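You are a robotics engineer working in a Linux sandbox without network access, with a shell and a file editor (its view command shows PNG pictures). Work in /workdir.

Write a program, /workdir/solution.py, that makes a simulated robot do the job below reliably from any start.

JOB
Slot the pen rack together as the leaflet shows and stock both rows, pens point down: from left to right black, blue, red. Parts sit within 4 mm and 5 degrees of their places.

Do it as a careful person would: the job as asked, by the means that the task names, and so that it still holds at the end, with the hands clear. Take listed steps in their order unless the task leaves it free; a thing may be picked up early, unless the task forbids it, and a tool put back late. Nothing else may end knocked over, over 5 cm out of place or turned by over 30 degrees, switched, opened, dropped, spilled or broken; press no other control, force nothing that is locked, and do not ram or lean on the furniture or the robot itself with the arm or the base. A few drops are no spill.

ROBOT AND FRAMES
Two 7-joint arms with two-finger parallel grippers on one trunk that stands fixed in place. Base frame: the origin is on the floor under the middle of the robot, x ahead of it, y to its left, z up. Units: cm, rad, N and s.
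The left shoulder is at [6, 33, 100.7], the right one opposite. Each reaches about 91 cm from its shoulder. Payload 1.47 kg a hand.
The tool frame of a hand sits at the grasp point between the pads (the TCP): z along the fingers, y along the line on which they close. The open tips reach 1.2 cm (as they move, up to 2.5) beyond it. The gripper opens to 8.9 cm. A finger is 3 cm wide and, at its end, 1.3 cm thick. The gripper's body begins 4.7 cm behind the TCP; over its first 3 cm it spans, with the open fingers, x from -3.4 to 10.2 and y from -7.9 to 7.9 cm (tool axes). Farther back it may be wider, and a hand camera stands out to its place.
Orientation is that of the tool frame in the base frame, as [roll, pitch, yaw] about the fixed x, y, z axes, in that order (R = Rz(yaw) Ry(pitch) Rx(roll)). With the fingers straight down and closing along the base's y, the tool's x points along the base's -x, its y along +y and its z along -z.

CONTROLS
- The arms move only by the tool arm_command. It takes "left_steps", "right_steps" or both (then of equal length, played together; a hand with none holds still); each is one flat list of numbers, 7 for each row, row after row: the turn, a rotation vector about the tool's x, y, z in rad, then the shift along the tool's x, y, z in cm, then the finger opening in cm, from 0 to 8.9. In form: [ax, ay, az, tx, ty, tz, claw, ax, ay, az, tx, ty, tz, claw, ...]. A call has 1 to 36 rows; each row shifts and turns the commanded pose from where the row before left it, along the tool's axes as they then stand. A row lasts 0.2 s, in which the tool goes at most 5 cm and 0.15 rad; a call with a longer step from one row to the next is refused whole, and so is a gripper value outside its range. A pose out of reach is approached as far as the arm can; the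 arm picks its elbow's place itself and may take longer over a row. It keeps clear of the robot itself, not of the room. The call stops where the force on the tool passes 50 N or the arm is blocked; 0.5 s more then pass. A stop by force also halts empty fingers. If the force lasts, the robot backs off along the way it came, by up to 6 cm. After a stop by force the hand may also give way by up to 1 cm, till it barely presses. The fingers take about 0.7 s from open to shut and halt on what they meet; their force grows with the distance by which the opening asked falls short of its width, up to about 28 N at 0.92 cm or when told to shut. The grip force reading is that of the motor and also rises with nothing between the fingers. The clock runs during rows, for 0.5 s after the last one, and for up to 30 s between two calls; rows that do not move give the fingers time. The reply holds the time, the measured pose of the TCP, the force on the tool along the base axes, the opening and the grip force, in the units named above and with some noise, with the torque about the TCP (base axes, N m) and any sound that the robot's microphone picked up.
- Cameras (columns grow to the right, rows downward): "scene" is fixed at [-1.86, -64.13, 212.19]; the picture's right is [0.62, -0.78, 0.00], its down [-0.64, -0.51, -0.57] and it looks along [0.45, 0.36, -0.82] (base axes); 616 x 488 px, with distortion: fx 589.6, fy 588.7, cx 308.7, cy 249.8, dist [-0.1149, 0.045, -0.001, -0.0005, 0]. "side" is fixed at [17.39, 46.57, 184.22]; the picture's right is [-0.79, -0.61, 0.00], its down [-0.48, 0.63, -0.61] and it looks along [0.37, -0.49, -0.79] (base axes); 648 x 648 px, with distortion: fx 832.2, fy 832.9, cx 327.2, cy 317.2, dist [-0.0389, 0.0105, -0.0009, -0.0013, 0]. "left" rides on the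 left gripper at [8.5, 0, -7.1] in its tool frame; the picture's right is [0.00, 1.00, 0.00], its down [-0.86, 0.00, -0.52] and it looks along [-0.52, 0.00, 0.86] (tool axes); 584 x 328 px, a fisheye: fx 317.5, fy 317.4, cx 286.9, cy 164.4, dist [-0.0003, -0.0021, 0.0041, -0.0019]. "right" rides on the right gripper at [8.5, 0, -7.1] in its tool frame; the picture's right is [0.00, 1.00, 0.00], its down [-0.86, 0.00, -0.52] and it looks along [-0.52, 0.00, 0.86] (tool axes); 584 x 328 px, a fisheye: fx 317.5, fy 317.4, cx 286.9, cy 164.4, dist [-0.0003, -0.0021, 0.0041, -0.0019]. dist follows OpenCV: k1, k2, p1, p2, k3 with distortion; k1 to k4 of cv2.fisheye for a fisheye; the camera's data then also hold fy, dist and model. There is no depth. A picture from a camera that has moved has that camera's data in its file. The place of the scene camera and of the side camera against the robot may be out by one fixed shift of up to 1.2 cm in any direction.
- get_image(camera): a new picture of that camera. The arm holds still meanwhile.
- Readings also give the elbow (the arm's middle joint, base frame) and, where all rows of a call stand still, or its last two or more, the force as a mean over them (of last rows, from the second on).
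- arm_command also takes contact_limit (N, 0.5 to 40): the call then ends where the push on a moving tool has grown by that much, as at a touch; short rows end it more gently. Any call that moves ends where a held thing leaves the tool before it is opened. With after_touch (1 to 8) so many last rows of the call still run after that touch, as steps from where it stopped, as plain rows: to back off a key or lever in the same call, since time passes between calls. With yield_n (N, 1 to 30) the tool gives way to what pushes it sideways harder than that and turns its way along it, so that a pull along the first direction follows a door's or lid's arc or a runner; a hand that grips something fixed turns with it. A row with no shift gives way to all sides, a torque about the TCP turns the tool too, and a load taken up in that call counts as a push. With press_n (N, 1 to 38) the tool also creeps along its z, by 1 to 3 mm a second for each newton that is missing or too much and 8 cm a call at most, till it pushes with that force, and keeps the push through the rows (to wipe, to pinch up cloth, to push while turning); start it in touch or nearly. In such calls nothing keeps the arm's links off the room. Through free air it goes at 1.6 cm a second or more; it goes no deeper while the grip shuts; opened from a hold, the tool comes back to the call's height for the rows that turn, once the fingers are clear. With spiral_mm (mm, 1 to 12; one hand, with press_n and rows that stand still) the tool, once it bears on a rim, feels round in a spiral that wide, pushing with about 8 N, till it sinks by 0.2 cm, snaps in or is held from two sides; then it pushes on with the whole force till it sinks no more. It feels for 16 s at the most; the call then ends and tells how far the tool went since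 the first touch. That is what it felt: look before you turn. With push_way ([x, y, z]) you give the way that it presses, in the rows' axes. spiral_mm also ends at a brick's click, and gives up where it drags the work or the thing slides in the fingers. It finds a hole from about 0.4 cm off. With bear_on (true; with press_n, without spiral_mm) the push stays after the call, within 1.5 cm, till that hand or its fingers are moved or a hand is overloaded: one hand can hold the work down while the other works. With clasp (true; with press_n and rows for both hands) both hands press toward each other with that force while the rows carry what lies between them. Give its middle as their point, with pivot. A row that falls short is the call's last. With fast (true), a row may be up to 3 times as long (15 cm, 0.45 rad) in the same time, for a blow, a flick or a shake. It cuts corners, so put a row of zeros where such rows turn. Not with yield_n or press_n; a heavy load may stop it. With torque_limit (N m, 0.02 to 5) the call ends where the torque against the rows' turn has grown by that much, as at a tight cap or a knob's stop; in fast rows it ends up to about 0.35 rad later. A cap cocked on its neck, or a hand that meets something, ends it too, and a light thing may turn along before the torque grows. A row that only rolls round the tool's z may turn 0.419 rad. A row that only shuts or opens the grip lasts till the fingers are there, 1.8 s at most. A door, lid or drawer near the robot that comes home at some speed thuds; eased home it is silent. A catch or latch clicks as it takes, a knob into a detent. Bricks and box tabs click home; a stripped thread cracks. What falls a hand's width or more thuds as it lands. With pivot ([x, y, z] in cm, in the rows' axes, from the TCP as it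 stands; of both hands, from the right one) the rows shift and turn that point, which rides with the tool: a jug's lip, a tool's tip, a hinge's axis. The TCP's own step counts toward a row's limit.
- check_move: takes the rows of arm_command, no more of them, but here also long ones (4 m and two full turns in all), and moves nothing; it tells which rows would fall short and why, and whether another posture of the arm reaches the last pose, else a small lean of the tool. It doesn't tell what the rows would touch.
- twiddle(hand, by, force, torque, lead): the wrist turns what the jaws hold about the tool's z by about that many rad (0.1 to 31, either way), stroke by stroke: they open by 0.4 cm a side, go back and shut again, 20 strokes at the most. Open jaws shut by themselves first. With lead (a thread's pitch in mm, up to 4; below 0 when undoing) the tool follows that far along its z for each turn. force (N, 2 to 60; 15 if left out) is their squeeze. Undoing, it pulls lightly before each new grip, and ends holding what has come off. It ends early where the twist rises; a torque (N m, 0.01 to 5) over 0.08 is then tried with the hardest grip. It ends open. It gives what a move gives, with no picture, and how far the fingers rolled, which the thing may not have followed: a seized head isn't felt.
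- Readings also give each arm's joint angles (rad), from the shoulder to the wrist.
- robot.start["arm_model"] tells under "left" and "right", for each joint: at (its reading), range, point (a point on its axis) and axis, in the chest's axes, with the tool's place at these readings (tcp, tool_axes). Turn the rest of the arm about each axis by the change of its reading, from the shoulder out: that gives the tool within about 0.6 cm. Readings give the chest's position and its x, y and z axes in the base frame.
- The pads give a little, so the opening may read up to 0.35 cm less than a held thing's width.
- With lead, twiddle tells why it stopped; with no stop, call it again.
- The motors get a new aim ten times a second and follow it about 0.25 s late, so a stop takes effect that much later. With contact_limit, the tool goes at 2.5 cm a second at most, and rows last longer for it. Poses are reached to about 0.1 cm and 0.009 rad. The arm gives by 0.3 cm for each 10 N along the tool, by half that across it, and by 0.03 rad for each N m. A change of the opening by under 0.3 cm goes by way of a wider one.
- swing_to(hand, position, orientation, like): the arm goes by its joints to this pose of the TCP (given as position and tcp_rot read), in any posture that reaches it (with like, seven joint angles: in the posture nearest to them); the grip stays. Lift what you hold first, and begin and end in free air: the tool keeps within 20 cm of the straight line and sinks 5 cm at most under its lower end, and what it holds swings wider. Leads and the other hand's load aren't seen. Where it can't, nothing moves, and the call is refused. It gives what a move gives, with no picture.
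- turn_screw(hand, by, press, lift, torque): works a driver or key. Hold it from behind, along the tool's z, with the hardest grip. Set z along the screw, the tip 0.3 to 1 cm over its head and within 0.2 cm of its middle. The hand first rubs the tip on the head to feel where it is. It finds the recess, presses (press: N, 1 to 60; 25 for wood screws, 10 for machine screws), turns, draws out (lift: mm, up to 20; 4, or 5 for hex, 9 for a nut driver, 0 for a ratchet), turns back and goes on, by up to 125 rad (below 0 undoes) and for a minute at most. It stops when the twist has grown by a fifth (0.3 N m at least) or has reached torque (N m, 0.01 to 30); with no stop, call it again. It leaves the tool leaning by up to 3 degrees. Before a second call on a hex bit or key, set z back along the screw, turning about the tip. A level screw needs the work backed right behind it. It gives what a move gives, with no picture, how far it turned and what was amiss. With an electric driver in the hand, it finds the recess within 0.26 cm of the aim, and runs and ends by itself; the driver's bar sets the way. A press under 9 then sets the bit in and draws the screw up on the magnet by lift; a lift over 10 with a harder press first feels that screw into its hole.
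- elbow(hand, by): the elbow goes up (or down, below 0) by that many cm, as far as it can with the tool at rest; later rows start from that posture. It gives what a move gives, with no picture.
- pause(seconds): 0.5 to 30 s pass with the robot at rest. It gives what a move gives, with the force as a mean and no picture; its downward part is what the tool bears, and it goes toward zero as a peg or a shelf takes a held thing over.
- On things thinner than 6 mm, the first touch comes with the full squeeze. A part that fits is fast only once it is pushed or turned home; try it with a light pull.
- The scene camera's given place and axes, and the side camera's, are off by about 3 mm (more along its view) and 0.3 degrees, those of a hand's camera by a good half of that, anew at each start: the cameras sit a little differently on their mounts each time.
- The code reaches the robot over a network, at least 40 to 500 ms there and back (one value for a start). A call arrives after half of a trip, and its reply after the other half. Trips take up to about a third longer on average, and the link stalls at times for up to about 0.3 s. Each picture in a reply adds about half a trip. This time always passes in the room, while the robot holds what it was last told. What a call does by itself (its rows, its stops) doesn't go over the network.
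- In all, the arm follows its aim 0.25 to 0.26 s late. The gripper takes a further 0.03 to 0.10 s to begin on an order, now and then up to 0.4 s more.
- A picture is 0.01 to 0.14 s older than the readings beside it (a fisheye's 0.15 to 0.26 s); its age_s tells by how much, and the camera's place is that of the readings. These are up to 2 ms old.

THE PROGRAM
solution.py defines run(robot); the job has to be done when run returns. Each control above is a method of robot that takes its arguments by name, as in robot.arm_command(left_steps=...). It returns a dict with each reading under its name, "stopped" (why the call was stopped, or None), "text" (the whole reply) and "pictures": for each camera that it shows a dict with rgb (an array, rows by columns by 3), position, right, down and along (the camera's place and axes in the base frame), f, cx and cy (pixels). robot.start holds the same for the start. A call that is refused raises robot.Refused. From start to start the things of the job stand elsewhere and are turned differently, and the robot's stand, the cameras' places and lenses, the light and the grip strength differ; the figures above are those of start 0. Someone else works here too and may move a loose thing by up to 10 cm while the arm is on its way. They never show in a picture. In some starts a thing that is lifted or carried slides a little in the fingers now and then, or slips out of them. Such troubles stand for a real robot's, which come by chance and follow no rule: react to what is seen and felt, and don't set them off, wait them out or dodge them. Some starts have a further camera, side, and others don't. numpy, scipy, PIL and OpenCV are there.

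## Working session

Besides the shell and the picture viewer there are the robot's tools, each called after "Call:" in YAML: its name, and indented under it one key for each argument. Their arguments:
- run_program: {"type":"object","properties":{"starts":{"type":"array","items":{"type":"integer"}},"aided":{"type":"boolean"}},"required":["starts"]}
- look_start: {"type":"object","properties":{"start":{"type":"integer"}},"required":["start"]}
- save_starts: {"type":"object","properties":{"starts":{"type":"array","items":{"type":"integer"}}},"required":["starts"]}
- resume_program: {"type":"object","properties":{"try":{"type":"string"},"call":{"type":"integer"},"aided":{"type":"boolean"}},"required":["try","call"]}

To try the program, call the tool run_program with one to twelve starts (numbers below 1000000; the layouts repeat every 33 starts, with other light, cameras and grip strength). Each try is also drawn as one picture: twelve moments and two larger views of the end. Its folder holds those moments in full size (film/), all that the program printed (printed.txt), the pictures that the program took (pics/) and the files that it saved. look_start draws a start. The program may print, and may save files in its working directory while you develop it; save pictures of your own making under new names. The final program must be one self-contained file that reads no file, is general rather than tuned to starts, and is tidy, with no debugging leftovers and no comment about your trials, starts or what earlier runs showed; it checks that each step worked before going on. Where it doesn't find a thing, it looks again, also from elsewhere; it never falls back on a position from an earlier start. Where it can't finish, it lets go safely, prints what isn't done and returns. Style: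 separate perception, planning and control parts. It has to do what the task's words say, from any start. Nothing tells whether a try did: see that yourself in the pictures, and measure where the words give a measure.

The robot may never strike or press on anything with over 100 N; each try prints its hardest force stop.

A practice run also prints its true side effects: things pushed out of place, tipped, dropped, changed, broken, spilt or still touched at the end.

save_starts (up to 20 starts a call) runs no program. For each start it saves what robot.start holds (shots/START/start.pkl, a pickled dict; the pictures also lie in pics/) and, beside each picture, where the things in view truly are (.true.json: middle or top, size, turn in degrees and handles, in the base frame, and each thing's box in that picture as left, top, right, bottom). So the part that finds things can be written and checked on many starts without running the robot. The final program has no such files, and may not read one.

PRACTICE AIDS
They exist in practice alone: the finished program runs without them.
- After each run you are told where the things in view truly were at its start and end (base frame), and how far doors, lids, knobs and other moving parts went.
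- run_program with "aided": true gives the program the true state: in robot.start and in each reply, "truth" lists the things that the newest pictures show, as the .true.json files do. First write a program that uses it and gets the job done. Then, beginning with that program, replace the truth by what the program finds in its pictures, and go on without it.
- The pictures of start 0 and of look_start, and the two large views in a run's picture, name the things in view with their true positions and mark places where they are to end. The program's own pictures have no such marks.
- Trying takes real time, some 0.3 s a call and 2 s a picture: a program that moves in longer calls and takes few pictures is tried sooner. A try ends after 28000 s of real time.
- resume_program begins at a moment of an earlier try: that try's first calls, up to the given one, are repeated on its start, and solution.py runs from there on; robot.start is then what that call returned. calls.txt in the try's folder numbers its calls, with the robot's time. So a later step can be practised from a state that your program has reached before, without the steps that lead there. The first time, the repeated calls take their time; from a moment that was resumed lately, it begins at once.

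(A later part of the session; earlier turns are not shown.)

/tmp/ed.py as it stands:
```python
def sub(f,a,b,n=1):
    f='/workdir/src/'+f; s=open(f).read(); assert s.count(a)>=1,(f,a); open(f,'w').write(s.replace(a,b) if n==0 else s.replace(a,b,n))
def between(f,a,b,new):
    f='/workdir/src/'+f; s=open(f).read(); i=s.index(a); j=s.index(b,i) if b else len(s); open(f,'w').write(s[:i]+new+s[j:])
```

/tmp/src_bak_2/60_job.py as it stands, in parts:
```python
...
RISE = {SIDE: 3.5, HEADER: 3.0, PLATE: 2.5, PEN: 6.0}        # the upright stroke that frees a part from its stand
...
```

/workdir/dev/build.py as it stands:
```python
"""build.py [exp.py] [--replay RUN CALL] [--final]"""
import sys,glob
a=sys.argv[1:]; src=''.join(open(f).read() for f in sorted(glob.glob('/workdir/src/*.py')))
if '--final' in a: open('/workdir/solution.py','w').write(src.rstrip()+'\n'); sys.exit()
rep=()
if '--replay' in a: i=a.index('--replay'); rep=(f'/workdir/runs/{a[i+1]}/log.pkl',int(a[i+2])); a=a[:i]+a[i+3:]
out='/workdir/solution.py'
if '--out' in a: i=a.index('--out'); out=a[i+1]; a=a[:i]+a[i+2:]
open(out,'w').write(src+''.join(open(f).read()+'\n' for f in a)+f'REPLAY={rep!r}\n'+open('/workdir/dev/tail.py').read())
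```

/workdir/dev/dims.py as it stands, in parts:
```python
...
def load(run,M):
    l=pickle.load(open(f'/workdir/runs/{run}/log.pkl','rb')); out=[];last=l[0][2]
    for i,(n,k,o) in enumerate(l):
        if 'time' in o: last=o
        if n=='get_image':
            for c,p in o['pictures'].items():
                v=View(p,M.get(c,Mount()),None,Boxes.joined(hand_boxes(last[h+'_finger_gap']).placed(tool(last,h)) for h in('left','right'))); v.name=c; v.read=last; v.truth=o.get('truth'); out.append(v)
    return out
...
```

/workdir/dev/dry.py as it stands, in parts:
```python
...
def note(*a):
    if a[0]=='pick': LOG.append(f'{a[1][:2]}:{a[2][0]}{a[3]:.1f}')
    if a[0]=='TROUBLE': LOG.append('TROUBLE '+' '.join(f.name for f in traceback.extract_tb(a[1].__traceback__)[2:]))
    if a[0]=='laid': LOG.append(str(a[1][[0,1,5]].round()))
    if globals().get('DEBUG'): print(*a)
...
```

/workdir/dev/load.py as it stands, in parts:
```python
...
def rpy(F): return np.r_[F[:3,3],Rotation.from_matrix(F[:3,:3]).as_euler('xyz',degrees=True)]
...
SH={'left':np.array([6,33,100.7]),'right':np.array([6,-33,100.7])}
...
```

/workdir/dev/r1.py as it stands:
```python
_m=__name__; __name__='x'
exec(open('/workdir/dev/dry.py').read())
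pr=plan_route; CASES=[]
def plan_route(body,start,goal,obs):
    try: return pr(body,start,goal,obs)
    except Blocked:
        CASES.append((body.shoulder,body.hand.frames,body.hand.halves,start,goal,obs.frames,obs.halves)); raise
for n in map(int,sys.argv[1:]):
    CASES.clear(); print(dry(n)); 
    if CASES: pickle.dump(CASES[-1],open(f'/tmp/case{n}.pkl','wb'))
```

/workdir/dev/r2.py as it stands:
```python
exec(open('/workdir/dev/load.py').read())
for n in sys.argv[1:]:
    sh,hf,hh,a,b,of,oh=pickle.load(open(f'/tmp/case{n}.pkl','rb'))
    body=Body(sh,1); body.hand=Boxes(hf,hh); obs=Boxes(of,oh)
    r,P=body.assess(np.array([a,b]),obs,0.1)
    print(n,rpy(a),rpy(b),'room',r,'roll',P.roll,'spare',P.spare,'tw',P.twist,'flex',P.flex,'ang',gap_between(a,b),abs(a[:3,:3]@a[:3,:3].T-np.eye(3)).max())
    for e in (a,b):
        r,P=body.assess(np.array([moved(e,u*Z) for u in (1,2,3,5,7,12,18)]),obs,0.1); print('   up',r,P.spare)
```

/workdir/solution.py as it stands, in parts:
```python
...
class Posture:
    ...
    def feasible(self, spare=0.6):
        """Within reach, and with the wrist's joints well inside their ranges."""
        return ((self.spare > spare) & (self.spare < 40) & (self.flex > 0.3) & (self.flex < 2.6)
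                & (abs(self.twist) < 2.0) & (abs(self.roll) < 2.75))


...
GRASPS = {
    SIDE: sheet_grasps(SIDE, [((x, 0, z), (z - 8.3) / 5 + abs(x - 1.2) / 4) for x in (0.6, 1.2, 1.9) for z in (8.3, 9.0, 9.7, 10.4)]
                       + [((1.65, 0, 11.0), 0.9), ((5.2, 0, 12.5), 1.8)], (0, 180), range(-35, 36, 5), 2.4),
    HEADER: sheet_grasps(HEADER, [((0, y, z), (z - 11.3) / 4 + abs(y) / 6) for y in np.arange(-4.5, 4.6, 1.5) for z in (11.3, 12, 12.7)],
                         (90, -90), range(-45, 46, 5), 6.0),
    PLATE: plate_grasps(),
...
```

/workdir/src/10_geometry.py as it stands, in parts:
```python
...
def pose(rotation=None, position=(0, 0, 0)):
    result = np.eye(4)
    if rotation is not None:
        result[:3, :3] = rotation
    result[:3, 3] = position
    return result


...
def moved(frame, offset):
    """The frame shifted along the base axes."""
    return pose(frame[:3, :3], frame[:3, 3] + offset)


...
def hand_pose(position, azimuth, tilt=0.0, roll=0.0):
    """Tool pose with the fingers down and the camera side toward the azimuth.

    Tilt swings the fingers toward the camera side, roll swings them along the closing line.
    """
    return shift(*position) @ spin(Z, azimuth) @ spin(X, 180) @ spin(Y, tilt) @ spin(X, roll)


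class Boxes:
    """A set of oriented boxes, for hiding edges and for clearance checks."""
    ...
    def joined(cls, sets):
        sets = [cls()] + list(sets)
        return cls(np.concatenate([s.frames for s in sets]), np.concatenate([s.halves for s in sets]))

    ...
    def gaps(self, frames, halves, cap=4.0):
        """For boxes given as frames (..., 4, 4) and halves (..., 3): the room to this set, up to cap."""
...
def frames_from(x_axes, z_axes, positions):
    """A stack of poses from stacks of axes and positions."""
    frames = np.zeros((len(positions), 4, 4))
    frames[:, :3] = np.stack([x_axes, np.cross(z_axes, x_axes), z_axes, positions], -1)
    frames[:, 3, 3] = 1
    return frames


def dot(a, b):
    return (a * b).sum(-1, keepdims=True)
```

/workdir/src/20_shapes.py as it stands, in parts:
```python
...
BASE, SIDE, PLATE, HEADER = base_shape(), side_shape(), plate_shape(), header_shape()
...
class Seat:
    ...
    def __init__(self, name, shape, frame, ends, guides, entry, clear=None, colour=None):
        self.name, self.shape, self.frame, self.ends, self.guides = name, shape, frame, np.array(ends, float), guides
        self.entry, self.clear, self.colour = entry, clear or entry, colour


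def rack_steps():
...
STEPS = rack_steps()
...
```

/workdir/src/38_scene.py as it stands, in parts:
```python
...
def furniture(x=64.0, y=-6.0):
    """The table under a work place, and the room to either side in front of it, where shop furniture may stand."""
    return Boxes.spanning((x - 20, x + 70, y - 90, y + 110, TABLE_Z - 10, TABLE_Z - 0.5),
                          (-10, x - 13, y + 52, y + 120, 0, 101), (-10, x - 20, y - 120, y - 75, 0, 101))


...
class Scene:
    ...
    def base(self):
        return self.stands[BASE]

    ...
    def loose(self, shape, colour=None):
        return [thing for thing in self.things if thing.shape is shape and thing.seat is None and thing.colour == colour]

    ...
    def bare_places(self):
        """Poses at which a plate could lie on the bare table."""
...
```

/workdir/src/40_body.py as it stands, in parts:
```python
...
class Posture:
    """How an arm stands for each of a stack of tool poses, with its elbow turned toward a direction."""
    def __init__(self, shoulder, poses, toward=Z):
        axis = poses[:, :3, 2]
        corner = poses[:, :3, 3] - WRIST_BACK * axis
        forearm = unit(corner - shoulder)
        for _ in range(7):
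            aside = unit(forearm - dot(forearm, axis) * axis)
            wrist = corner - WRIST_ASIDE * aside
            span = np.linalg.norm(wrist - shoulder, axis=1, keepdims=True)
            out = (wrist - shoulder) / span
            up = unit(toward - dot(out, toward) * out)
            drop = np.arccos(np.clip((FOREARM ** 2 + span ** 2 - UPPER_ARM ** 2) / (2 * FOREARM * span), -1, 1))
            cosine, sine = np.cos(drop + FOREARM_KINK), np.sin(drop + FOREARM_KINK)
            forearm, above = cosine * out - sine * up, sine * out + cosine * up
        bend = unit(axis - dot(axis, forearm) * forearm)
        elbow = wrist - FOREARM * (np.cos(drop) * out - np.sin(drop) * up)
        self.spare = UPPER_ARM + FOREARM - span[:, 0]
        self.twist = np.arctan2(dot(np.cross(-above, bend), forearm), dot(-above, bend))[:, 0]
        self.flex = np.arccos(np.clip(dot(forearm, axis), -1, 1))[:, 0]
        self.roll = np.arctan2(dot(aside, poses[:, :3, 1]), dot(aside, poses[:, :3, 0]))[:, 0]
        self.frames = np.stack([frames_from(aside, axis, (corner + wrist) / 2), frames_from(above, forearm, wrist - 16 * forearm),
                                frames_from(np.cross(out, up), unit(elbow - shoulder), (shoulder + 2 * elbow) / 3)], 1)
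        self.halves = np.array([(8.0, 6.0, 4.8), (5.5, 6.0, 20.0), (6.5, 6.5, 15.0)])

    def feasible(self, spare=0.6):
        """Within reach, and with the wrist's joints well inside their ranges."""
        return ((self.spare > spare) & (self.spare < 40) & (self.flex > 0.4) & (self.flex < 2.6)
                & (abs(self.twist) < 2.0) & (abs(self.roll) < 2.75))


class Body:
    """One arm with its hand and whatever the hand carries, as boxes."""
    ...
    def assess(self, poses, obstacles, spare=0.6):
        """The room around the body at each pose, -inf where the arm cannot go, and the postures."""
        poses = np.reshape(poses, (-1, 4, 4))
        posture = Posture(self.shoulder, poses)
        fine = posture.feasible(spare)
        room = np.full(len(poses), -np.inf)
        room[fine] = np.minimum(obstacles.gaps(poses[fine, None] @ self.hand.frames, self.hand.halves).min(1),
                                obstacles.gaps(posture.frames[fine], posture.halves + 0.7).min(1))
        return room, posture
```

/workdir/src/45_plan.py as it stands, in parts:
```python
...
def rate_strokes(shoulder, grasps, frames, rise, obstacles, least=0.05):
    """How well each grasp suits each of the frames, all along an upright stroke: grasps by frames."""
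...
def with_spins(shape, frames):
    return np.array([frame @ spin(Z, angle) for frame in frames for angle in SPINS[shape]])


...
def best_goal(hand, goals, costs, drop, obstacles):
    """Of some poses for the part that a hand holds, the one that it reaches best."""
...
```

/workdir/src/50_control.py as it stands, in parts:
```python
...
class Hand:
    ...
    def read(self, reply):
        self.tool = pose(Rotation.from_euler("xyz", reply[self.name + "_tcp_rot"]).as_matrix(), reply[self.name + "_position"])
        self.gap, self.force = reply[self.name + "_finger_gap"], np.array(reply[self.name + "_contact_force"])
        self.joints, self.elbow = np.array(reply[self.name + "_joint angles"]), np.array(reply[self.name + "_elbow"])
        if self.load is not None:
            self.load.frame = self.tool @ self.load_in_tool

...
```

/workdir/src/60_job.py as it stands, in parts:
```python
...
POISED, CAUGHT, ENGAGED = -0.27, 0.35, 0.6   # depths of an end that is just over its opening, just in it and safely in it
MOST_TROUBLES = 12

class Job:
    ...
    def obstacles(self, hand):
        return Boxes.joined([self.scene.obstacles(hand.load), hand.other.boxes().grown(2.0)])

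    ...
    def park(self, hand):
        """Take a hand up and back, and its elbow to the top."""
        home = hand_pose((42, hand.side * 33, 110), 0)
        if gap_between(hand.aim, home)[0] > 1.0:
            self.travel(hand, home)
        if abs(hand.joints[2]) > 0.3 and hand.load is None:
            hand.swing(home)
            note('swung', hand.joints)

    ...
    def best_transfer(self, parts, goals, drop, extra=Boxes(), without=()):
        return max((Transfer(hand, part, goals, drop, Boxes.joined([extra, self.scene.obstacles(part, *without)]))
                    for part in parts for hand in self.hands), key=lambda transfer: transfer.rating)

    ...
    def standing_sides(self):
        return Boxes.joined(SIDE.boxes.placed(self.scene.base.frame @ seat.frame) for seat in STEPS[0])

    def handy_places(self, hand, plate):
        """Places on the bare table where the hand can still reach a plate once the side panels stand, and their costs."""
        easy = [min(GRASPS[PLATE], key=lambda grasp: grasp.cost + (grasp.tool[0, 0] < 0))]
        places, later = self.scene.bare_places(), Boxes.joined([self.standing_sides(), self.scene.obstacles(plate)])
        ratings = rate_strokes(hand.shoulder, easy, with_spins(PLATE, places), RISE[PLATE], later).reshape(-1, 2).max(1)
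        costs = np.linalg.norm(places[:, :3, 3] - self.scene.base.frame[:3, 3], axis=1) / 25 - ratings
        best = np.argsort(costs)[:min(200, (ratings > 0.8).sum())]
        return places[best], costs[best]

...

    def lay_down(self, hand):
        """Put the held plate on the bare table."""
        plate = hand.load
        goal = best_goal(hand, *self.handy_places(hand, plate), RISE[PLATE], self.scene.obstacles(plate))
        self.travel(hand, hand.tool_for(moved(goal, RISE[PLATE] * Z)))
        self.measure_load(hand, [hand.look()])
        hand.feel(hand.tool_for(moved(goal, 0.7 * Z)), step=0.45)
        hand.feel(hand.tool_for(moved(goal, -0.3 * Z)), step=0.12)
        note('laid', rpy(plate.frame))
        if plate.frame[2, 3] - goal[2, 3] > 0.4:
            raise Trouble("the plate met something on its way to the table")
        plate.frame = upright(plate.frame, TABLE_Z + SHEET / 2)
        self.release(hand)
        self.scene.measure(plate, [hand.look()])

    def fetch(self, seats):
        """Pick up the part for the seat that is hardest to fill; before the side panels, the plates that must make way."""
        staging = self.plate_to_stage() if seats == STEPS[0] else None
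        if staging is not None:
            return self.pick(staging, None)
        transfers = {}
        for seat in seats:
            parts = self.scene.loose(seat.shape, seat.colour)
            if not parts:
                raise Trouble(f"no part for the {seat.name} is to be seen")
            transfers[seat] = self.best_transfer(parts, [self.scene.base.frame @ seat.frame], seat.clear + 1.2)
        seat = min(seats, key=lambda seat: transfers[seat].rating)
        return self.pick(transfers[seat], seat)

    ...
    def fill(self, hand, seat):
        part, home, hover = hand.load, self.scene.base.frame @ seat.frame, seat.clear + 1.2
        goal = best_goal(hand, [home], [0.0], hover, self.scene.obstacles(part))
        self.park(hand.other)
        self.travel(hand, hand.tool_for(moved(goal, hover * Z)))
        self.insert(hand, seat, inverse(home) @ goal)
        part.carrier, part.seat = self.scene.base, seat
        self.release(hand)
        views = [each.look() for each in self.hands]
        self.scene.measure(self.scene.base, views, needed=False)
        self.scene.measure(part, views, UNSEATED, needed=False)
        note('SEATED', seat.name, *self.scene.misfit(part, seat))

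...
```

```bash
cd /workdir && grep -h travel runs/017_start4/notes.txt runs/017_start1/notes.txt | sed -e 's/  */ /g' | awk '{ $1="";$2=""; print}' | awk -F'q' '{split($2,a," "); j=(a[1]=="[")?a[4]:a[3]; if (j>0.2||j<-0.2) print}' | cut -c1-150; python3 - <<'EOF'
import pickle
l=pickle.load(open('/workdir/runs/017_start4/log.pkl','rb'))
print({k:v for k,v in l[71][2].items() if k!='truth'})
import numpy as np
np.set_printoptions(precision=2,suppress=True,linewidth=150)
print(np.reshape(l[71][1]['left_steps'],(-1,7)))
print(l[72][2]['text'][:900])
EOF
```

```text
  l travel 1 [ 68.06 30.99 108.12 -179.62 -48.13 -25.21] q [ 0.25 0.03 -0.27 1.99 0.82 0.47 -1.07]
  l travel 1 [ 67.52 8.96 91.7 167.99 -1.49 46.29] q [ 0.58 0.56 -0.29 1.49 0.27 0.92 1.01]
  l travel 2 [ 55.95 -3.24 91.66 -115.91 -20.91 -40.68] q [ 1.25 0.69 -0.37 1.59 -0.99 1.24 0.98]
  l travel 1 [ 49.99 32.06 107.96 179.97 -0.17 0. ] q [ 0.87 -0.19 -0.77 1.86 -0.14 1.42 0.14]
  r travel 1 [ 62.53 8.9 91.08 154.81 -18.51 79.41] q [ 0.31 0.58 0.41 1.64 -0.69 0.51 -0.18]
  r travel 1 [ 63.48 5.01 93.31 177.5 -35.41 108.52] q [-0.17 0.97 1.01 1.24 -0.2 1.07 -1.32]
  r travel 1 [ 49.94 -31.95 108.02 -179.79 0.11 0.23] q [-1.03 -0.24 0.93 1.85 0.19 1.44 -0.14]
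  r travel 2 [ 60.81 -16.32 95.33 171.72 -0.4 105.83] q [ 0.01 0.26 0.32 1.81 -0.1 0.94 -1.49]
  l travel 1 [ 67.76 30.95 108.18 -179.51 -48.36 -25.21] q [ 0.22 0.02 -0.24 2. 0.83 0.46 -1.08]
  l travel 1 [ 63.39 8.35 91.21 -176.47 4.01 103.71] q [ 0.79 0.66 -0.59 1.37 0.47 1.25 1.94]
  l travel 1 [ 57.2 1.11 95.29 -151.32 -48.41 -11.12] q [ 1.52 0.43 -0.82 1.94 -0.9 0.76 1.47]
  l travel 1 [ 49.73 32.25 108. 179.79 0. -0.17] q [ 1.41 -0.45 -1.13 1.85 -0.4 1.49 0.35]
  r travel 2 [ 59.82 7.23 92.24 174.41 9.11 125.02] q [ 0.49 0.71 0.32 1.22 -0.41 1.19 -1.32]
  r travel 1 [ 67.71 -5.06 92.21 -168.39 -60.62 89.73] q [-0.29 0.99 0.72 1.2 0.53 1.2 -1.73]
  r travel 2 [ 49.86 -31.86 108.01 -179.91 0. -0.11] q [-0.39 -0.15 0.38 1.86 0.06 1.41 -0.02]
  r travel 2 [ 58.32 -14.78 93.02 -166.62 -1.38 120.49] q [ 0.07 0.54 0.37 1.41 -0.19 1.46 -1.65]
  l travel 2 [ 61.46 25.43 88.47 179.62 0. -90.13] q [-0.05 0.39 0.21 1.78 -0.1 0.99 -1.37]
  r travel 2 [ 50.57 -9.28 90.02 146.79 27.56 -178.53] q [-0.1 -0.01 0.57 2.42 1.42 0.34 2.15]
  r travel 1 [ 75.55 -3.06 92.24 -173.38 -17.99 20.28] q [ 0.6 0.91 -0.43 0.97 0.53 1.03 -0.21]
  r travel 1 [ 79.38 -3.58 80.38 -179.68 -19.88 -4.13] q [ 0.61 1.3 -0.57 0.65 0.44 0.96 0.39]
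  r travel 4 [ 57.39 2.04 84.96 179.68 -20.28 0.17] q [ 1.34 0.63 -0.77 1.85 0.36 0.56 0.45]
  r travel 2 [ 49.65 -32.51 107.55 -179.79 0. 0. ] q [ 1.25 -0.34 -1.05 1.88 -0.29 1.44 0.26]
  l travel 1 [ 73.42 1.19 80.21 -179.68 -20.4 -4.18] q [ 0.65 0.96 -0.28 1.23 0.12 0.65 0.38]
{'stopped': None, 'text': 'every row is in reach', 'every row is in reach': '', 'pictures': {}}
[[ -0.4   -0.     0.44  23.3  -22.68 -13.27   0.  ]
 [  0.     0.     0.   -22.55 -23.37  15.75   0.  ]]
time: 135.0
left_position: [81.71, 47.34, 81.18]
left_tcp_rot: [3.142, -0.738, -0.265]
left_contact_force: [0.9, -0.3, 0.4]
left_moment: [-0.01, 0.02, -0.02]
left_finger_gap: 5.77
left_finger_force: 27.8
left_joint angles: [-0.744, 1.082, 0.688, 1.412, -0.41, 0.204, -0.438]
left_elbow: [28.74, 49.2, 110.67]
right_position: [50.01, -31.98, 107.97]
right_tcp_rot: [-3.138, -0.002, 0.005]
right_contact_force: [1.0, -0.9, -0.2]
right_moment: [-0.03, -0.01, -0.03]
right_finger_gap: 8.88
right_finger_force: 0.0
right_joint angles: [-0.115, -0.134, 0.127, 1.864, 0.019, 1.408, 0.003]
right_elbow: [7.41, -32.67, 130.14]
left joints allow a turn about the tool's z of: [2.967, -4.363]
the left forearm leant on something, up to 21 N
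chest position: [-0.01, -0.02, 100.69]
chest axes: [[1.0, 0.0, 0.0], [0.0, 1.0, 0.0002], [0.0, -0.0002, 1.0]]
stops so far: 1
stopped in row 32 (left hand): the arm was b
```

```bash
cd /workdir && python3 - <<'EOF'
exec(open('/tmp/ed.py').read())
sub('60_job.py','hand_pose((42, hand.side * 33, 110), 0)','hand_pose((41, hand.side * 42, 111), 0)')
sub('60_job.py','''        ratings = rate_strokes(hand.shoulder, easy, with''','''        places = places[places[:, 1, 3] < self.scene.base.frame[1, 3] + 35]       # farther out, the elbow nears the furniture
        ratings = rate_strokes(hand.shoulder, easy, with''')
EOF
export OMP_NUM_THREADS=1; time python3 dev/dry.py 4 6 22 5 10 16 21 29 7 24
```

```text
 4 ok sim 239 cpu 15 pics 52 calls 91 ho:l0.9 [ 82.  36. -40.] si:l1.2 si:l0.5 ho:l0.9 ho:l-inf TROUBLE fetch pick pick
 6 ok sim 232 cpu 16 pics 52 calls 91 ho:l0.6 [ 57. -23.  -0.] si:l1.3 si:l0.3 ho:l0.9 ho:l-inf TROUBLE fetch pick pick
22 ok sim 180 cpu 14 pics 39 calls 70 ho:l1.1 [ 87.  37. -20.] si:l0.9 si:l0.5 ho:l-inf TROUBLE fetch pick pick
 5 ok sim 232 cpu 13 pics 52 calls 91 ho:l1.2 [ 85.  36. -40.] si:l1.3 si:l0.5 ho:l0.5 ho:l-inf TROUBLE fetch pick pick
10 ok sim 611 cpu 34 pics 138 calls 242 ho:l0.3 [ 57. -21.  -0.] si:l1.1 si:l0.5 ho:l1.1 ho:l0.9 he:l1.1 pe:r1.3 pe:r1.2 pe:r1.3 pe:r1.6 pe:r1.3 pe:r1.4
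16 ok sim 636 cpu 44 pics 138 calls 242 ho:r1.1 [57. 14.  0.] si:l0.8 si:l0.5 ho:l1.1 ho:r1.1 he:l1.1 pe:r1.6 pe:r1.2 pe:r1.2 pe:r1.5 pe:r1.3 pe:r1.3
21 ok sim 627 cpu 39 pics 138 calls 243 ho:r0.3 [ 64. -36.  60.] si:l0.9 si:l0.3 ho:r0.8 ho:r0.8 he:r1.0 pe:r1.4 pe:r1.3 pe:r1.3 pe:r1.6 pe:r1.3 pe:r1.4
29 ok sim 607 cpu 34 pics 138 calls 241 ho:r0.3 [ 67. -36.  60.] si:l0.9 si:l0.4 ho:l0.8 ho:r1.0 he:l0.9 pe:r1.4 pe:r1.2 pe:r1.1 pe:r1.6 pe:r1.4 pe:r1.4
 7 Blocked('there is no free way for the arm') park travel plan_route sim 552 cpu 34 pics 128 calls 221 ho:r1.0 [ 70. -33.  80.] si:l0.8 si:l0.4 ho:r1.0 ho:r1.2 he:l0.9 pe:r1.3 pe:r1.1 pe:r1.2 pe:r1.3 pe:r1.3 pe:r1.4 TROUBLE fetch pick pick park travel plan_route
24 ok sim 582 cpu 34 pics 133 calls 228 si:l0.9 si:l0.4 ho:r0.7 ho:r0.5 he:l0.9 pe:r1.6 pe:r1.2 pe:r1.1 pe:r1.6 pe:r1.3 pe:r1.3
Trouble: no hand can take the hole plate to its place. Looking again.
Trouble: no hand can take the hole plate to its place. Looking again.
Trouble: there is no free way for the arm. Looking again.
Trouble: no hand can take the hole plate to its place. Looking again.
Trouble: no hand can take the hole plate to its place. Looking again.
real	2m25.425s
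user	4m13.883s
sys	0m26.078s
```

```bash
cd /workdir && python3 - <<'EOF'
exec(open('/tmp/ed.py').read())
sub('60_job.py','''        places = places[places[:, 1, 3] < self.scene.base.frame[1, 3] + 35]       # farther out, the elbow nears the furniture
''','')
sub('40_body.py','''        self.halves = np.array([(8.0, 6.0, 4.8), (5.5, 6.0, 20.0), (6.5, 6.5, 15.0)])
''','''        self.halves = np.array([(8.0, 6.0, 4.8), (5.5, 6.0, 20.0), (6.5, 6.5, 15.0)])
        radius = dot(elbow - shoulder, up)       # the arm may swing its elbow outward of where it is expected
        self.swung = frames_from(up, out, elbow - 0.3 * radius * up + (0.7 * radius + 6) * np.sign(shoulder[1]) * np.cross(up, out))
''')
sub('40_body.py','''        room[fine] = np.minimum(obstacles.gaps(poses[fine, None] @ self.hand.frames, self.hand.halves).min(1),
                                obstacles.gaps(posture.frames[fine], posture.halves + 0.7).min(1))
''','''        frames = np.concatenate([poses[:, None] @ self.hand.frames, posture.frames, posture.swung[:, None]], 1)
        room[fine] = obstacles.gaps(frames[fine], np.vstack([self.hand.halves, posture.halves + 0.7, (8, 7, 8)])).min(1)
''')
EOF
export OMP_NUM_THREADS=1; python3 - <<'EOF'
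exec(open('/workdir/dev/load.py').read())
T=pose(Rotation.from_euler('xyz',[3.142,-.738,-.265]).as_matrix(),[81.7,47.3,81.2]); P=Posture(SH['left'],T[None]); print(P.swung[0],P.flex,Body(SH['left'],5.8).assess(T,furniture(66,6))[0])
P.feasible=None
for y in (47,42,38,34): 
    T[1,3]=y; P=Posture(SH['left'],T[None]); print(y,P.flex,furniture(66,6).gaps(P.swung,np.array([8,7,8])))
EOF
time python3 dev/dry.py 4 6 22 5; python3 dev/r1.py 7;  python3 dev/r2.py 7
```

```text
[[  0.04   0.21   0.98  28.36]
 [  0.01  -0.98   0.21  54.37]
 [  1.     0.    -0.04 109.92]
 [  0.     0.     0.     1.  ]] [0.36] [-inf]
47 [0.36] [0.64]
42 [0.29] [1.12]
38 [0.23] [1.25]
34 [0.19] [1.09]
 4 ok sim 257 cpu 17 pics 57 calls 105 ho:l0.8 [84. 24. 40.] ho:l0.9 [84. 34. 40.] si:l1.2 si:l0.5 ho:l0.6 ho:l-inf TROUBLE fetch pick pick
 6 ok sim 654 cpu 43 pics 143 calls 256 ho:l0.6 [ 57. -23.  -0.] ho:l0.2 [70. 51. 80.] si:l1.3 si:l0.3 ho:l1.0 ho:l1.1 he:l1.2 pe:l1.4 pe:r1.2 pe:r1.3 pe:r1.5 pe:r1.3 pe:r1.4
22 ok sim 660 cpu 45 pics 143 calls 258 ho:l1.2 [64. 51. 80.] ho:l0.7 [ 87.  36. -20.] si:l0.9 si:l0.5 ho:l1.0 ho:l1.0 he:l1.2 pe:l1.4 pe:l1.2 pe:r1.3 pe:r1.6 pe:r1.3 pe:r1.4
 5 ok sim 224 cpu 13 pics 52 calls 91 ho:l1.2 [ 84.  37. -40.] si:l1.3 si:l0.5 ho:l0.5 ho:l-inf TROUBLE fetch pick pick
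Trouble: no hand can take the hole plate to its place. Looking again.
Trouble: no hand can take the hole plate to its place. Looking again.
 7 ok sim 627 cpu 36 pics 138 calls 242 ho:r1.0 [ 70. -34.  80.] si:l0.8 si:l0.4 ho:r1.0 ho:r1.2 he:l0.9 pe:r1.3 pe:r1.1 pe:r1.2 pe:r1.3 pe:r1.3 pe:r1.4
7 [ 78.29  -3.2   80.28 180.   -20.    -1.  ] [ 67.84  -3.    88.18 180.   -20.     0.  ] room [0.76 0.38] roll [-0.55 -0.66] spare [ 1.6  10.17] tw [-0.2  -0.25] flex [0.84 0.69] ang [13.1  1. ] 4.440892098500626e-16
   up [0.76 0.76 0.76 1.55 3.55 3.63 -inf] [ 1.59  1.56  1.51  1.37  1.17  0.4  -1.02]
   up [0.38 1.1  2.1  4.   4.   4.   4.  ] [10.01  9.83  9.64  9.2   8.69  7.14  4.77]
real	1m4.722s
user	1m44.396s
sys	0m15.495s
```

```bash
cd /workdir && python3 - <<'EOF'
exec(open('/tmp/ed.py').read())
sub('40_body.py','(self.flex > 0.4)','(self.flex > 0.3)')
sub('40_body.py','(8, 7, 8)','(10, 7, 8)')
between('60_job.py','    def handy_places','    def lay_down','''    def handy_places(self, plate):
        """Places on the bare table from which a plate can go to either seat once the side panels stand, and their costs."""
        base, places, grasps = self.scene.base.frame, self.scene.bare_places(), GRASPS[PLATE]
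        later, ratings = Boxes.joined([self.standing_sides(), self.scene.obstacles(plate)]), np.full(len(places), -np.inf)
        for hand in self.hands:
            placing = np.min([rate_strokes(hand.shoulder, grasps, with_spins(PLATE, [base @ seat.frame]), seat.hover, later).max(1)
                              for seat in STEPS[1]], 0) / 2 - [grasp.cost for grasp in grasps]
            easy = np.argsort(-placing)[:12:3]
            taking = rate_strokes(hand.shoulder, [grasps[index] for index in easy], with_spins(PLATE, places), RISE[PLATE], later)
            ratings = np.maximum(ratings, (taking / 2 + placing[easy, None]).reshape(len(easy), -1, 2).max((0, 2)))
        costs = np.linalg.norm(places[:, :3, 3] - base[:3, 3], axis=1) / 50 - ratings
        best = np.argsort(costs)[:min(250, (ratings > HANDY + 0.15).sum())]
        return places[best], costs[best]

    def plate_to_stage(self):
        """A transfer to a handier place for a plate that the side panels would put out of reach, or None."""
        sides, base = self.scene.loose(SIDE), self.scene.base.frame
        for plate in sorted(self.scene.loose(PLATE), key=lambda plate: -plate.frame[0, 3]):
            rating = min(self.best_transfer([plate], [base @ seat.frame], seat.hover, self.standing_sides(), sides).rating
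                         for seat in STEPS[1])
            note('later', rpy(plate.frame), round(rating, 2))
            places = self.handy_places(plate)[0] if rating < HANDY else ()
            if len(places):
                transfer = self.best_transfer([plate], places, RISE[PLATE])
                if transfer.rating > rating:
                    return transfer
        return None

''')
sub('60_job.py','*self.handy_places(hand, plate)','*self.handy_places(plate)')
sub('60_job.py','seat.clear + 1.2)','seat.hover)')
sub('60_job.py','''part, home, hover = hand.load, self.scene.base.frame @ seat.frame, seat.clear + 1.2
        goal = best_goal(hand, [home], [0.0], hover,''','''part, home = hand.load, self.scene.base.frame @ seat.frame
        goal = best_goal(hand, [home], [0.0], seat.hover,''')
sub('60_job.py','moved(goal, hover * Z)','moved(goal, seat.hover * Z)')
sub('60_job.py','MOST_TROUBLES = 12','''HANDY = 0.4                                  # the least rating of a transfer that can be relied on
MOST_TROUBLES = 12''')
sub('20_shapes.py','''        self.entry, self.clear, self.colour = entry, clear or entry, colour
''','''        self.entry, self.clear, self.colour = entry, clear or entry, colour
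        self.hover = self.clear + 1.2
''')
EOF
export OMP_NUM_THREADS=1; time python3 dev/dry.py 4 6 22 5
```

```text
 4 ok sim 662 cpu 43 pics 143 calls 256 ho:l0.3 [ 82.  36. -40.] ho:l0.9 [ 72.  51. 100.] si:l1.2 si:l0.5 ho:l1.1 ho:l1.1 he:l1.2 pe:l1.4 pe:r1.1 pe:r1.3 pe:r1.6 pe:r1.3 pe:r1.4
 6 ok sim 649 cpu 42 pics 143 calls 256 ho:l0.2 [ 57. -21.  -0.] ho:l0.6 [ 85.  16. -20.] si:l1.3 si:l0.3 ho:l1.1 ho:l1.1 he:l1.2 pe:l1.4 pe:r1.2 pe:r1.3 pe:r1.5 pe:r1.3 pe:r1.4
22 ok sim 633 cpu 51 pics 143 calls 255 ho:l1.0 [64. 52. 80.] ho:l1.2 [ 84.  42. -20.] si:l0.9 si:l0.5 ho:l1.1 ho:l1.1 he:l1.2 pe:l1.4 pe:l1.2 pe:r1.3 pe:r1.6 pe:r1.3 pe:r1.4
 5 ok sim 607 cpu 43 pics 138 calls 242 ho:l0.6 [ 85.  44. -20.] si:l1.3 si:l0.5 ho:l1.1 ho:l1.1 he:l1.3 pe:l1.4 pe:l1.2 pe:l1.3 pe:r1.6 pe:r1.3 pe:r1.4
real	1m36.094s
user	2m33.413s
sys	0m26.707s
```

```bash
cd /workdir && python3 dev/build.py && export OMP_NUM_THREADS=1 && (nohup python3 dev/dry.py > /tmp/dry.txt 2>&1 &)
```

```text
(no output)
```

Call:
run_program:
  starts: [13,4,1]
  aided: true

```text
start 13: the program ran to its end; ended at 1115 s after 696 calls; force stops 0; side effects: rack header is still touched; picture: runs/019_start13/film.png
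truly, at the start (base frame, cm): side panel middle [56.5, 24.1, 80.8], turned -14.0 degrees; hole plate middle [76.0, -7.0, 75.4], turned -88.0 degrees; side panel middle [60.9, 23.0, 80.8], turned 166.0 degrees; hole plate middle [82.2, -6.7, 75.4], turned -88.0 degrees; header panel middle [65.6, 21.8, 80.8], turned -104.0 degrees; click pen middle [60.6, -17.1, 81.7], turned -88.0 degrees; click pen middle [60.8, -21.2, 81.7], turned -18.0 degrees; click pen middle [60.9, -25.3, 81.7], turned 52.0 degrees; click pen middle [65.3, -16.7, 81.7], turned 122.0 degrees; click pen middle [65.4, -21.1, 81.7], turned -168.0 degrees; click pen middle [65.6, -25.4, 81.7], turned -98.0 degrees; arm sleeve pack middle [33.0, 65.0, 97.6]; arm sleeve pack middle [17.0, 65.0, 98.1], turned -1.0 degrees; date bag middle [31.0, 65.6, 65.4], turned 3.0 degrees; pen block middle [63.1, -21.1, 76.5], turned -88.0 degrees; pen rack base middle [61.0, -3.0, 76.7], turned -90.0 degrees
truly, at the end (base frame, cm): side panel middle [61.0, -9.4, 80.8], turned -89.0 degrees; hole plate middle [62.6, -2.8, 83.6], turned -89.0 degrees; side panel middle [60.9, 3.8, 80.8], turned -89.0 degrees; hole plate middle [57.0, -2.9, 80.2], turned -89.0 degrees; header panel middle [42.3, 41.8, 106.2], turned -180.0 degrees; click pen middle [60.6, -17.1, 81.7], turned -88.0 degrees; click pen middle [60.8, -21.2, 81.7], turned -18.0 degrees; click pen middle [60.9, -25.3, 81.7], turned 52.0 degrees; click pen middle [65.3, -16.7, 81.7], turned 122.0 degrees; click pen middle [65.4, -21.1, 81.7], turned -168.0 degrees; click pen middle [65.6, -25.4, 81.7], turned -98.0 degrees; arm sleeve pack middle [33.0, 65.0, 97.6]; arm sleeve pack middle [17.0, 65.0, 98.1], turned -1.0 degrees
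Trouble: the panel holder is not where it was. Looking again.
Trouble: the panel holder is not to be seen. Looking again.
Trouble: the base is not where it was. Looking again.
Trouble: the base is not where it was. Looking again.
Trouble: the side panel is not where it was. Looking again.
Trouble: the side panel is not where it was. Looking again.
Trouble: the side panel is not where it was. Looking again.
Trouble: the side panel is not where it was. Looking again.
Trouble: the side panel is not where it was. Looking again.
Trouble: the side panel is not where it was. Looking again.
Trouble: the side panel is not where it was. Looking again.
Trouble: the side panel is not where it was. Looking again.

start 4: the program ran to its end; ended at 1130 s after 630 calls; force stops 0; side effects: none; picture: runs/019_start4/film.png
truly, at the start (base frame, cm): side panel middle [60.6, 28.5, 80.8], turned 19.0 degrees; hole plate middle [81.5, 1.0, 75.4], turned -71.0 degrees; side panel middle [64.8, 30.0, 80.8], turned -161.0 degrees; hole plate middle [87.4, 3.0, 75.4], turned -71.0 degrees; header panel middle [69.4, 31.5, 80.8], turned -71.0 degrees; click pen middle [63.5, -11.6, 81.7], turned -100.0 degrees; click pen middle [63.0, -15.7, 81.7], turned -30.0 degrees; click pen middle [62.3, -19.7, 81.7], turned 40.0 degrees; click pen middle [68.2, -12.2, 81.7], turned 110.0 degrees; click pen middle [67.5, -16.4, 81.7], turned -180.0 degrees; click pen middle [66.9, -20.7, 81.7], turned -110.0 degrees; panel holder middle [64.8, 30.0, 75.0], turned -71.0 degrees; pen rack base middle [66.0, 7.0, 76.7], turned -90.0 degrees
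truly, at the end (base frame, cm): side panel middle [66.0, 0.4, 80.8], turned -90.0 degrees; hole plate middle [62.0, 6.9, 80.2], turned -90.0 degrees; side panel middle [65.9, 13.6, 80.8], turned -90.0 degrees; hole plate middle [67.6, 7.0, 83.6], turned -90.0 degrees; header panel middle [71.0, 7.0, 89.0], turned -90.0 degrees; click pen middle [63.5, -11.6, 81.7], turned -100.0 degrees; click pen middle [63.0, -15.7, 81.7], turned -30.0 degrees; click pen middle [68.0, 7.2, 85.5], turned -11.0 degrees; click pen middle [68.3, -12.2, 81.7], turned 110.0 degrees; click pen middle [67.5, -16.4, 81.7], turned -180.0 degrees; click pen middle [66.9, -20.7, 81.7], turned -110.0 degrees; arm sleeve pack middle [38.0, 75.0, 98.1], turned -6.0 degrees; panel holder middle [64.8, 30.0, 75.0], turned -71.0 degrees
Trouble: the panel holder is not where it was. Looking again.
Trouble: no hand can take the pen to its place. Looking again.
Trouble: no hand can take the pen to its place. Looking again.
Trouble: no hand can take the pen to its place. Looking again.
Trouble: no hand can take the pen to its place. Looking again.
Trouble: no hand can take the pen to its place. Looking again.
Trouble: no hand can take the pen to its place. Looking again.
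Trouble: no hand can take the pen to its place. Looking again.
Trouble: no hand can take the pen to its place. Looking again.
Trouble: no hand can take the pen to its place. Looking again.
Trouble: no hand can take the pen to its place. Looking again.
Trouble: no hand can take the pen to its place. Looking again.

start 1: the program ran to its end; ended at 945 s after 426 calls; force stops 0; side effects: none; picture: runs/019_start1/film.png
truly, at the start (base frame, cm): side panel middle [57.1, 26.6, 80.8], turned 0.0 degrees; hole plate middle [72.9, -3.1, 75.4], turned -94.0 degrees; side panel middle [61.6, 26.6, 80.8], turned -180.0 degrees; hole plate middle [79.1, -3.5, 75.4], turned -94.0 degrees; header panel middle [66.5, 26.6, 80.8], turned -90.0 degrees; click pen middle [57.8, -13.7, 81.7], turned -115.0 degrees; click pen middle [56.2, -17.5, 81.7], turned -45.0 degrees; click pen middle [54.5, -21.1, 81.7], turned 25.0 degrees; click pen middle [62.2, -15.5, 81.7], turned 95.0 degrees; click pen middle [60.3, -19.4, 81.7], turned 165.0 degrees; click pen middle [58.6, -23.3, 81.7], turned -125.0 degrees; panel holder middle [61.6, 26.6, 75.0], turned -90.0 degrees; pen rack base middle [61.0, 2.0, 76.7], turned -90.0 degrees
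truly, at the end (base frame, cm): side panel middle [61.0, -4.3, 80.8], turned -90.0 degrees; hole plate middle [72.9, -3.1, 75.4], turned -94.0 degrees; side panel middle [61.6, 25.6, 82.2], turned -171.0 degrees; hole plate middle [79.1, -3.5, 75.4], turned -94.0 degrees; header panel middle [66.5, 26.6, 80.8], turned -90.0 degrees; click pen middle [57.8, -13.7, 81.7], turned -115.0 degrees; click pen middle [56.2, -17.5, 81.7], turned -45.0 degrees; click pen middle [54.5, -21.1, 81.7], turned 25.0 degrees; click pen middle [62.2, -15.5, 81.7], turned 95.0 degrees; click pen middle [60.3, -19.4, 81.7], turned 165.0 degrees; click pen middle [58.6, -23.3, 81.7], turned -125.0 degrees; arm sleeve pack middle [33.0, 70.0, 98.1], turned -6.0 degrees; arm sleeve pack middle [17.0, 70.0, 98.1], turned -1.0 degrees; panel holder middle [61.6, 26.6, 75.0], turned -90.0 degrees
Trouble: the side panel has left the left hand. Looking again.
Trouble: no part for the left side panel is to be seen. Looking again.
Trouble: no part for the left side panel is to be seen. Looking again.
Trouble: no part for the left side panel is to be seen. Looking again.
Trouble: no part for the left side panel is to be seen. Looking again.
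Trouble: no part for the left side panel is to be seen. Looking again.
Trouble: no part for the left side panel is to be seen. Looking again.
Trouble: the right arm fell short of its goal. Looking again.
Trouble: no part for the left side panel is to be seen. Looking again.
Trouble: no part for the left side panel is to be seen. Looking again.
Trouble: no part for the left side panel is to be seen. Looking again.
Trouble: no part for the left side panel is to be seen. Looking again.
```

```bash
cd /workdir; cat /tmp/dry.txt | cut -c1-210
```

```text
 0 ok sim 604 cpu 40 pics 133 calls 227 si:l0.6 si:l0.2 ho:r0.7 ho:r0.6 he:r0.9 pe:r1.4 pe:r1.2 pe:r1.2 pe:r1.5 pe:r1.3 pe:r1.4
 1 ok sim 588 cpu 43 pics 133 calls 228 si:l1.3 si:l0.5 ho:r1.1 ho:r0.7 he:l1.5 pe:r1.6 pe:l1.1 pe:l1.3 pe:r1.5 pe:r1.3 pe:r1.3
 2 ok sim 573 cpu 41 pics 133 calls 227 si:l1.3 si:l0.5 ho:r1.4 ho:l0.9 he:l1.4 pe:r1.6 pe:r1.1 pe:r1.2 pe:r1.6 pe:r1.3 pe:r1.3
 3 ok sim 581 cpu 40 pics 133 calls 227 si:l0.7 si:l0.4 ho:r1.4 ho:r1.2 he:l1.5 pe:r1.4 pe:r1.2 pe:r1.2 pe:r1.4 pe:r1.3 pe:r1.3
 4 ok sim 653 cpu 46 pics 143 calls 256 ho:l0.3 [ 82.  37. -40.] ho:l0.9 [ 72.  52. 100.] si:l1.2 si:l0.5 ho:l1.1 ho:l1.1 he:l1.2 pe:l1.4 pe:r1.1 pe:r1.3 pe:r1.6 pe:r1.3 pe:r1.4
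 5 ok sim 604 cpu 48 pics 138 calls 242 ho:l0.6 [ 84.  44. -20.] si:l1.3 si:l0.5 ho:l1.1 ho:l1.1 he:l1.3 pe:l1.4 pe:l1.2 pe:l1.3 pe:r1.6 pe:r1.3 pe:r1.4
 6 ok sim 638 cpu 51 pics 143 calls 255 ho:l0.2 [ 57. -21.  -0.] ho:l0.6 [ 85.  16. -20.] si:l1.3 si:l0.3 ho:l1.1 ho:l1.1 he:l1.2 pe:l1.4 pe:r1.2 pe:r1.3 pe:r1.5 pe:r1.3 pe:r1.4
 7 ok sim 587 cpu 40 pics 133 calls 227 si:l0.8 si:l0.4 ho:r1.0 ho:r0.9 he:l0.9 pe:r1.3 pe:r1.1 pe:r1.2 pe:r1.3 pe:r1.3 pe:r1.4
 8 ok sim 580 cpu 39 pics 133 calls 228 si:l1.3 si:l0.5 ho:r1.3 ho:r1.1 he:l1.2 pe:r1.6 pe:r1.2 pe:r1.2 pe:r1.6 pe:r1.3 pe:r1.3
 9 ok sim 592 cpu 39 pics 133 calls 228 si:l1.4 si:l0.5 ho:l1.3 ho:l1.3 he:l1.7 pe:r1.4 pe:r1.2 pe:r1.2 pe:r1.5 pe:r1.3 pe:r1.4
10 ok sim 601 cpu 38 pics 138 calls 241 ho:l0.7 [ 57. -24.  -0.] si:l1.1 si:l0.5 ho:l1.2 ho:l0.9 he:l0.9 pe:r1.3 pe:r1.2 pe:r1.3 pe:r1.6 pe:r1.3 pe:r1.4
11 ok sim 592 cpu 41 pics 133 calls 227 si:l0.3 si:l0.2 ho:r1.0 ho:r0.4 he:l0.7 pe:r1.4 pe:r1.3 pe:r1.3 pe:r1.4 pe:r1.2 pe:r1.3
12 ok sim 622 cpu 48 pics 133 calls 232 si:l1.3 si:l0.5 ho:l1.3 ho:l1.1 he:l1.6 pe:r1.5 pe:r1.2 pe:l1.2 pe:r1.6 pe:l1.3 pe:l1.4
13 ok sim 624 cpu 49 pics 133 calls 232 si:l1.2 si:l0.5 ho:r1.3 ho:r1.1 he:l1.3 pe:r1.6 pe:r1.2 pe:l1.2 pe:r1.4 pe:r1.3 pe:r1.3
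14 ok sim 595 cpu 56 pics 133 calls 229 si:l1.0 si:l0.4 ho:l1.4 ho:l0.7 he:l1.5 pe:r1.4 pe:r1.2 pe:r1.3 pe:r1.6 pe:r1.3 pe:r1.3
15 ok sim 594 cpu 55 pics 133 calls 228 si:l1.3 si:l0.5 ho:r1.4 ho:r1.0 he:l1.5 pe:r1.6 pe:r1.2 pe:l1.2 pe:r1.5 pe:r1.3 pe:r1.3
16 Blocked('there is no free way for the arm') park travel plan_route sim 577 cpu 67 pics 128 calls 222 ho:l1.2 [ 69.  31. -80.] si:l0.8 si:l0.5 ho:l1.2 ho:r1.2 he:l0.8 pe:r1.6 pe:r1.2 pe:r1.2 pe:r1.5 pe:r1.3 p
17 ok sim 582 cpu 53 pics 133 calls 228 si:l1.4 si:l0.5 ho:l1.3 ho:l0.8 he:l1.7 pe:l1.4 pe:r1.2 pe:l1.2 pe:r1.6 pe:l1.3 pe:r1.3
18 ok sim 606 cpu 42 pics 133 calls 230 si:l1.1 si:l0.5 ho:r0.9 ho:r0.9 he:l1.5 pe:r1.6 pe:r1.2 pe:l1.1 pe:r1.3 pe:r1.3 pe:l1.3
19 ok sim 588 cpu 38 pics 133 calls 228 si:l1.2 si:l0.5 ho:r1.4 ho:r1.4 he:l1.3 pe:r1.6 pe:r1.2 pe:r1.2 pe:r1.4 pe:r1.3 pe:r1.4
20 ok sim 591 cpu 42 pics 133 calls 229 si:l1.3 si:l0.5 ho:l1.3 ho:l1.0 he:l1.6 pe:r1.4 pe:r1.2 pe:r1.3 pe:r1.6 pe:r1.3 pe:r1.4
21 ok sim 630 cpu 45 pics 138 calls 243 ho:r0.6 [ 65. -36.  60.] si:l0.9 si:l0.3 ho:r1.1 ho:r0.8 he:r1.0 pe:r1.4 pe:r1.3 pe:r1.3 pe:r1.6 pe:r1.3 pe:r1.4
22 ok sim 626 cpu 52 pics 143 calls 255 ho:l1.0 [64. 51. 80.] ho:l1.2 [ 84.  41. -20.] si:l0.9 si:l0.5 ho:l1.1 ho:l1.1 he:l1.2 pe:l1.4 pe:l1.2 pe:r1.3 pe:r1.6 pe:r1.3 pe:r1.4
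23 ok sim 578 cpu 37 pics 133 calls 228 si:l1.2 si:l0.5 ho:r1.4 ho:r0.9 he:l1.3 pe:r1.6 pe:r1.1 pe:r1.2 pe:r1.6 pe:r1.3 pe:r1.3
24 ok sim 589 cpu 35 pics 133 calls 227 si:l0.9 si:l0.4 ho:r0.7 ho:r0.5 he:l0.9 pe:r1.6 pe:r1.2 pe:r1.1 pe:r1.6 pe:r1.3 pe:r1.3
25 ok sim 588 cpu 41 pics 133 calls 228 si:l1.3 si:l0.5 ho:r1.1 ho:r0.8 he:l1.5 pe:r1.5 pe:r1.2 pe:l1.2 pe:r1.5 pe:r1.3 pe:r1.3
26 ok sim 589 cpu 44 pics 133 calls 229 si:l0.9 si:l0.2 ho:r1.3 ho:l0.9 he:l1.2 pe:r1.6 pe:r1.2 pe:r1.1 pe:r1.5 pe:l1.4 pe:r1.3
27 ok sim 584 cpu 41 pics 133 calls 227 si:l0.9 si:l0.5 ho:r1.3 ho:r1.3 he:l1.2 pe:r1.4 pe:r1.2 pe:r1.3 pe:r1.5 pe:r1.3 pe:r1.3
28 ok sim 204 cpu 12 pics 48 calls 78 si:l1.3 si:l0.5 ho:l1.2 ho:r0.7 TROUBLE fetch pick pick travel plan_route
29 ok sim 572 cpu 34 pics 133 calls 227 si:l0.9 si:l0.4 ho:l0.8 ho:l0.3 he:l0.9 pe:r1.4 pe:r1.2 pe:r1.1 pe:r1.6 pe:r1.4 pe:r1.4
30 ok sim 593 cpu 41 pics 133 calls 227 si:l1.3 si:l0.5 ho:l1.4 ho:l1.1 he:l1.5 pe:r1.5 pe:r1.2 pe:l1.2 pe:r1.5 pe:l1.4 pe:r1.3
31 ok sim 573 cpu 41 pics 133 calls 227 si:l1.3 si:l0.5 ho:r1.3 ho:l0.8 he:l1.2 pe:r1.6 pe:r1.2 pe:l1.2 pe:r1.5 pe:r1.3 pe:r1.3
32 ok sim 595 cpu 45 pics 133 calls 228 si:l1.0 si:l0.5 ho:r1.1 ho:r1.1 he:l1.2 pe:r1.6 pe:r1.2 pe:l1.2 pe:r1.5 pe:l1.4 pe:r1.3
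```

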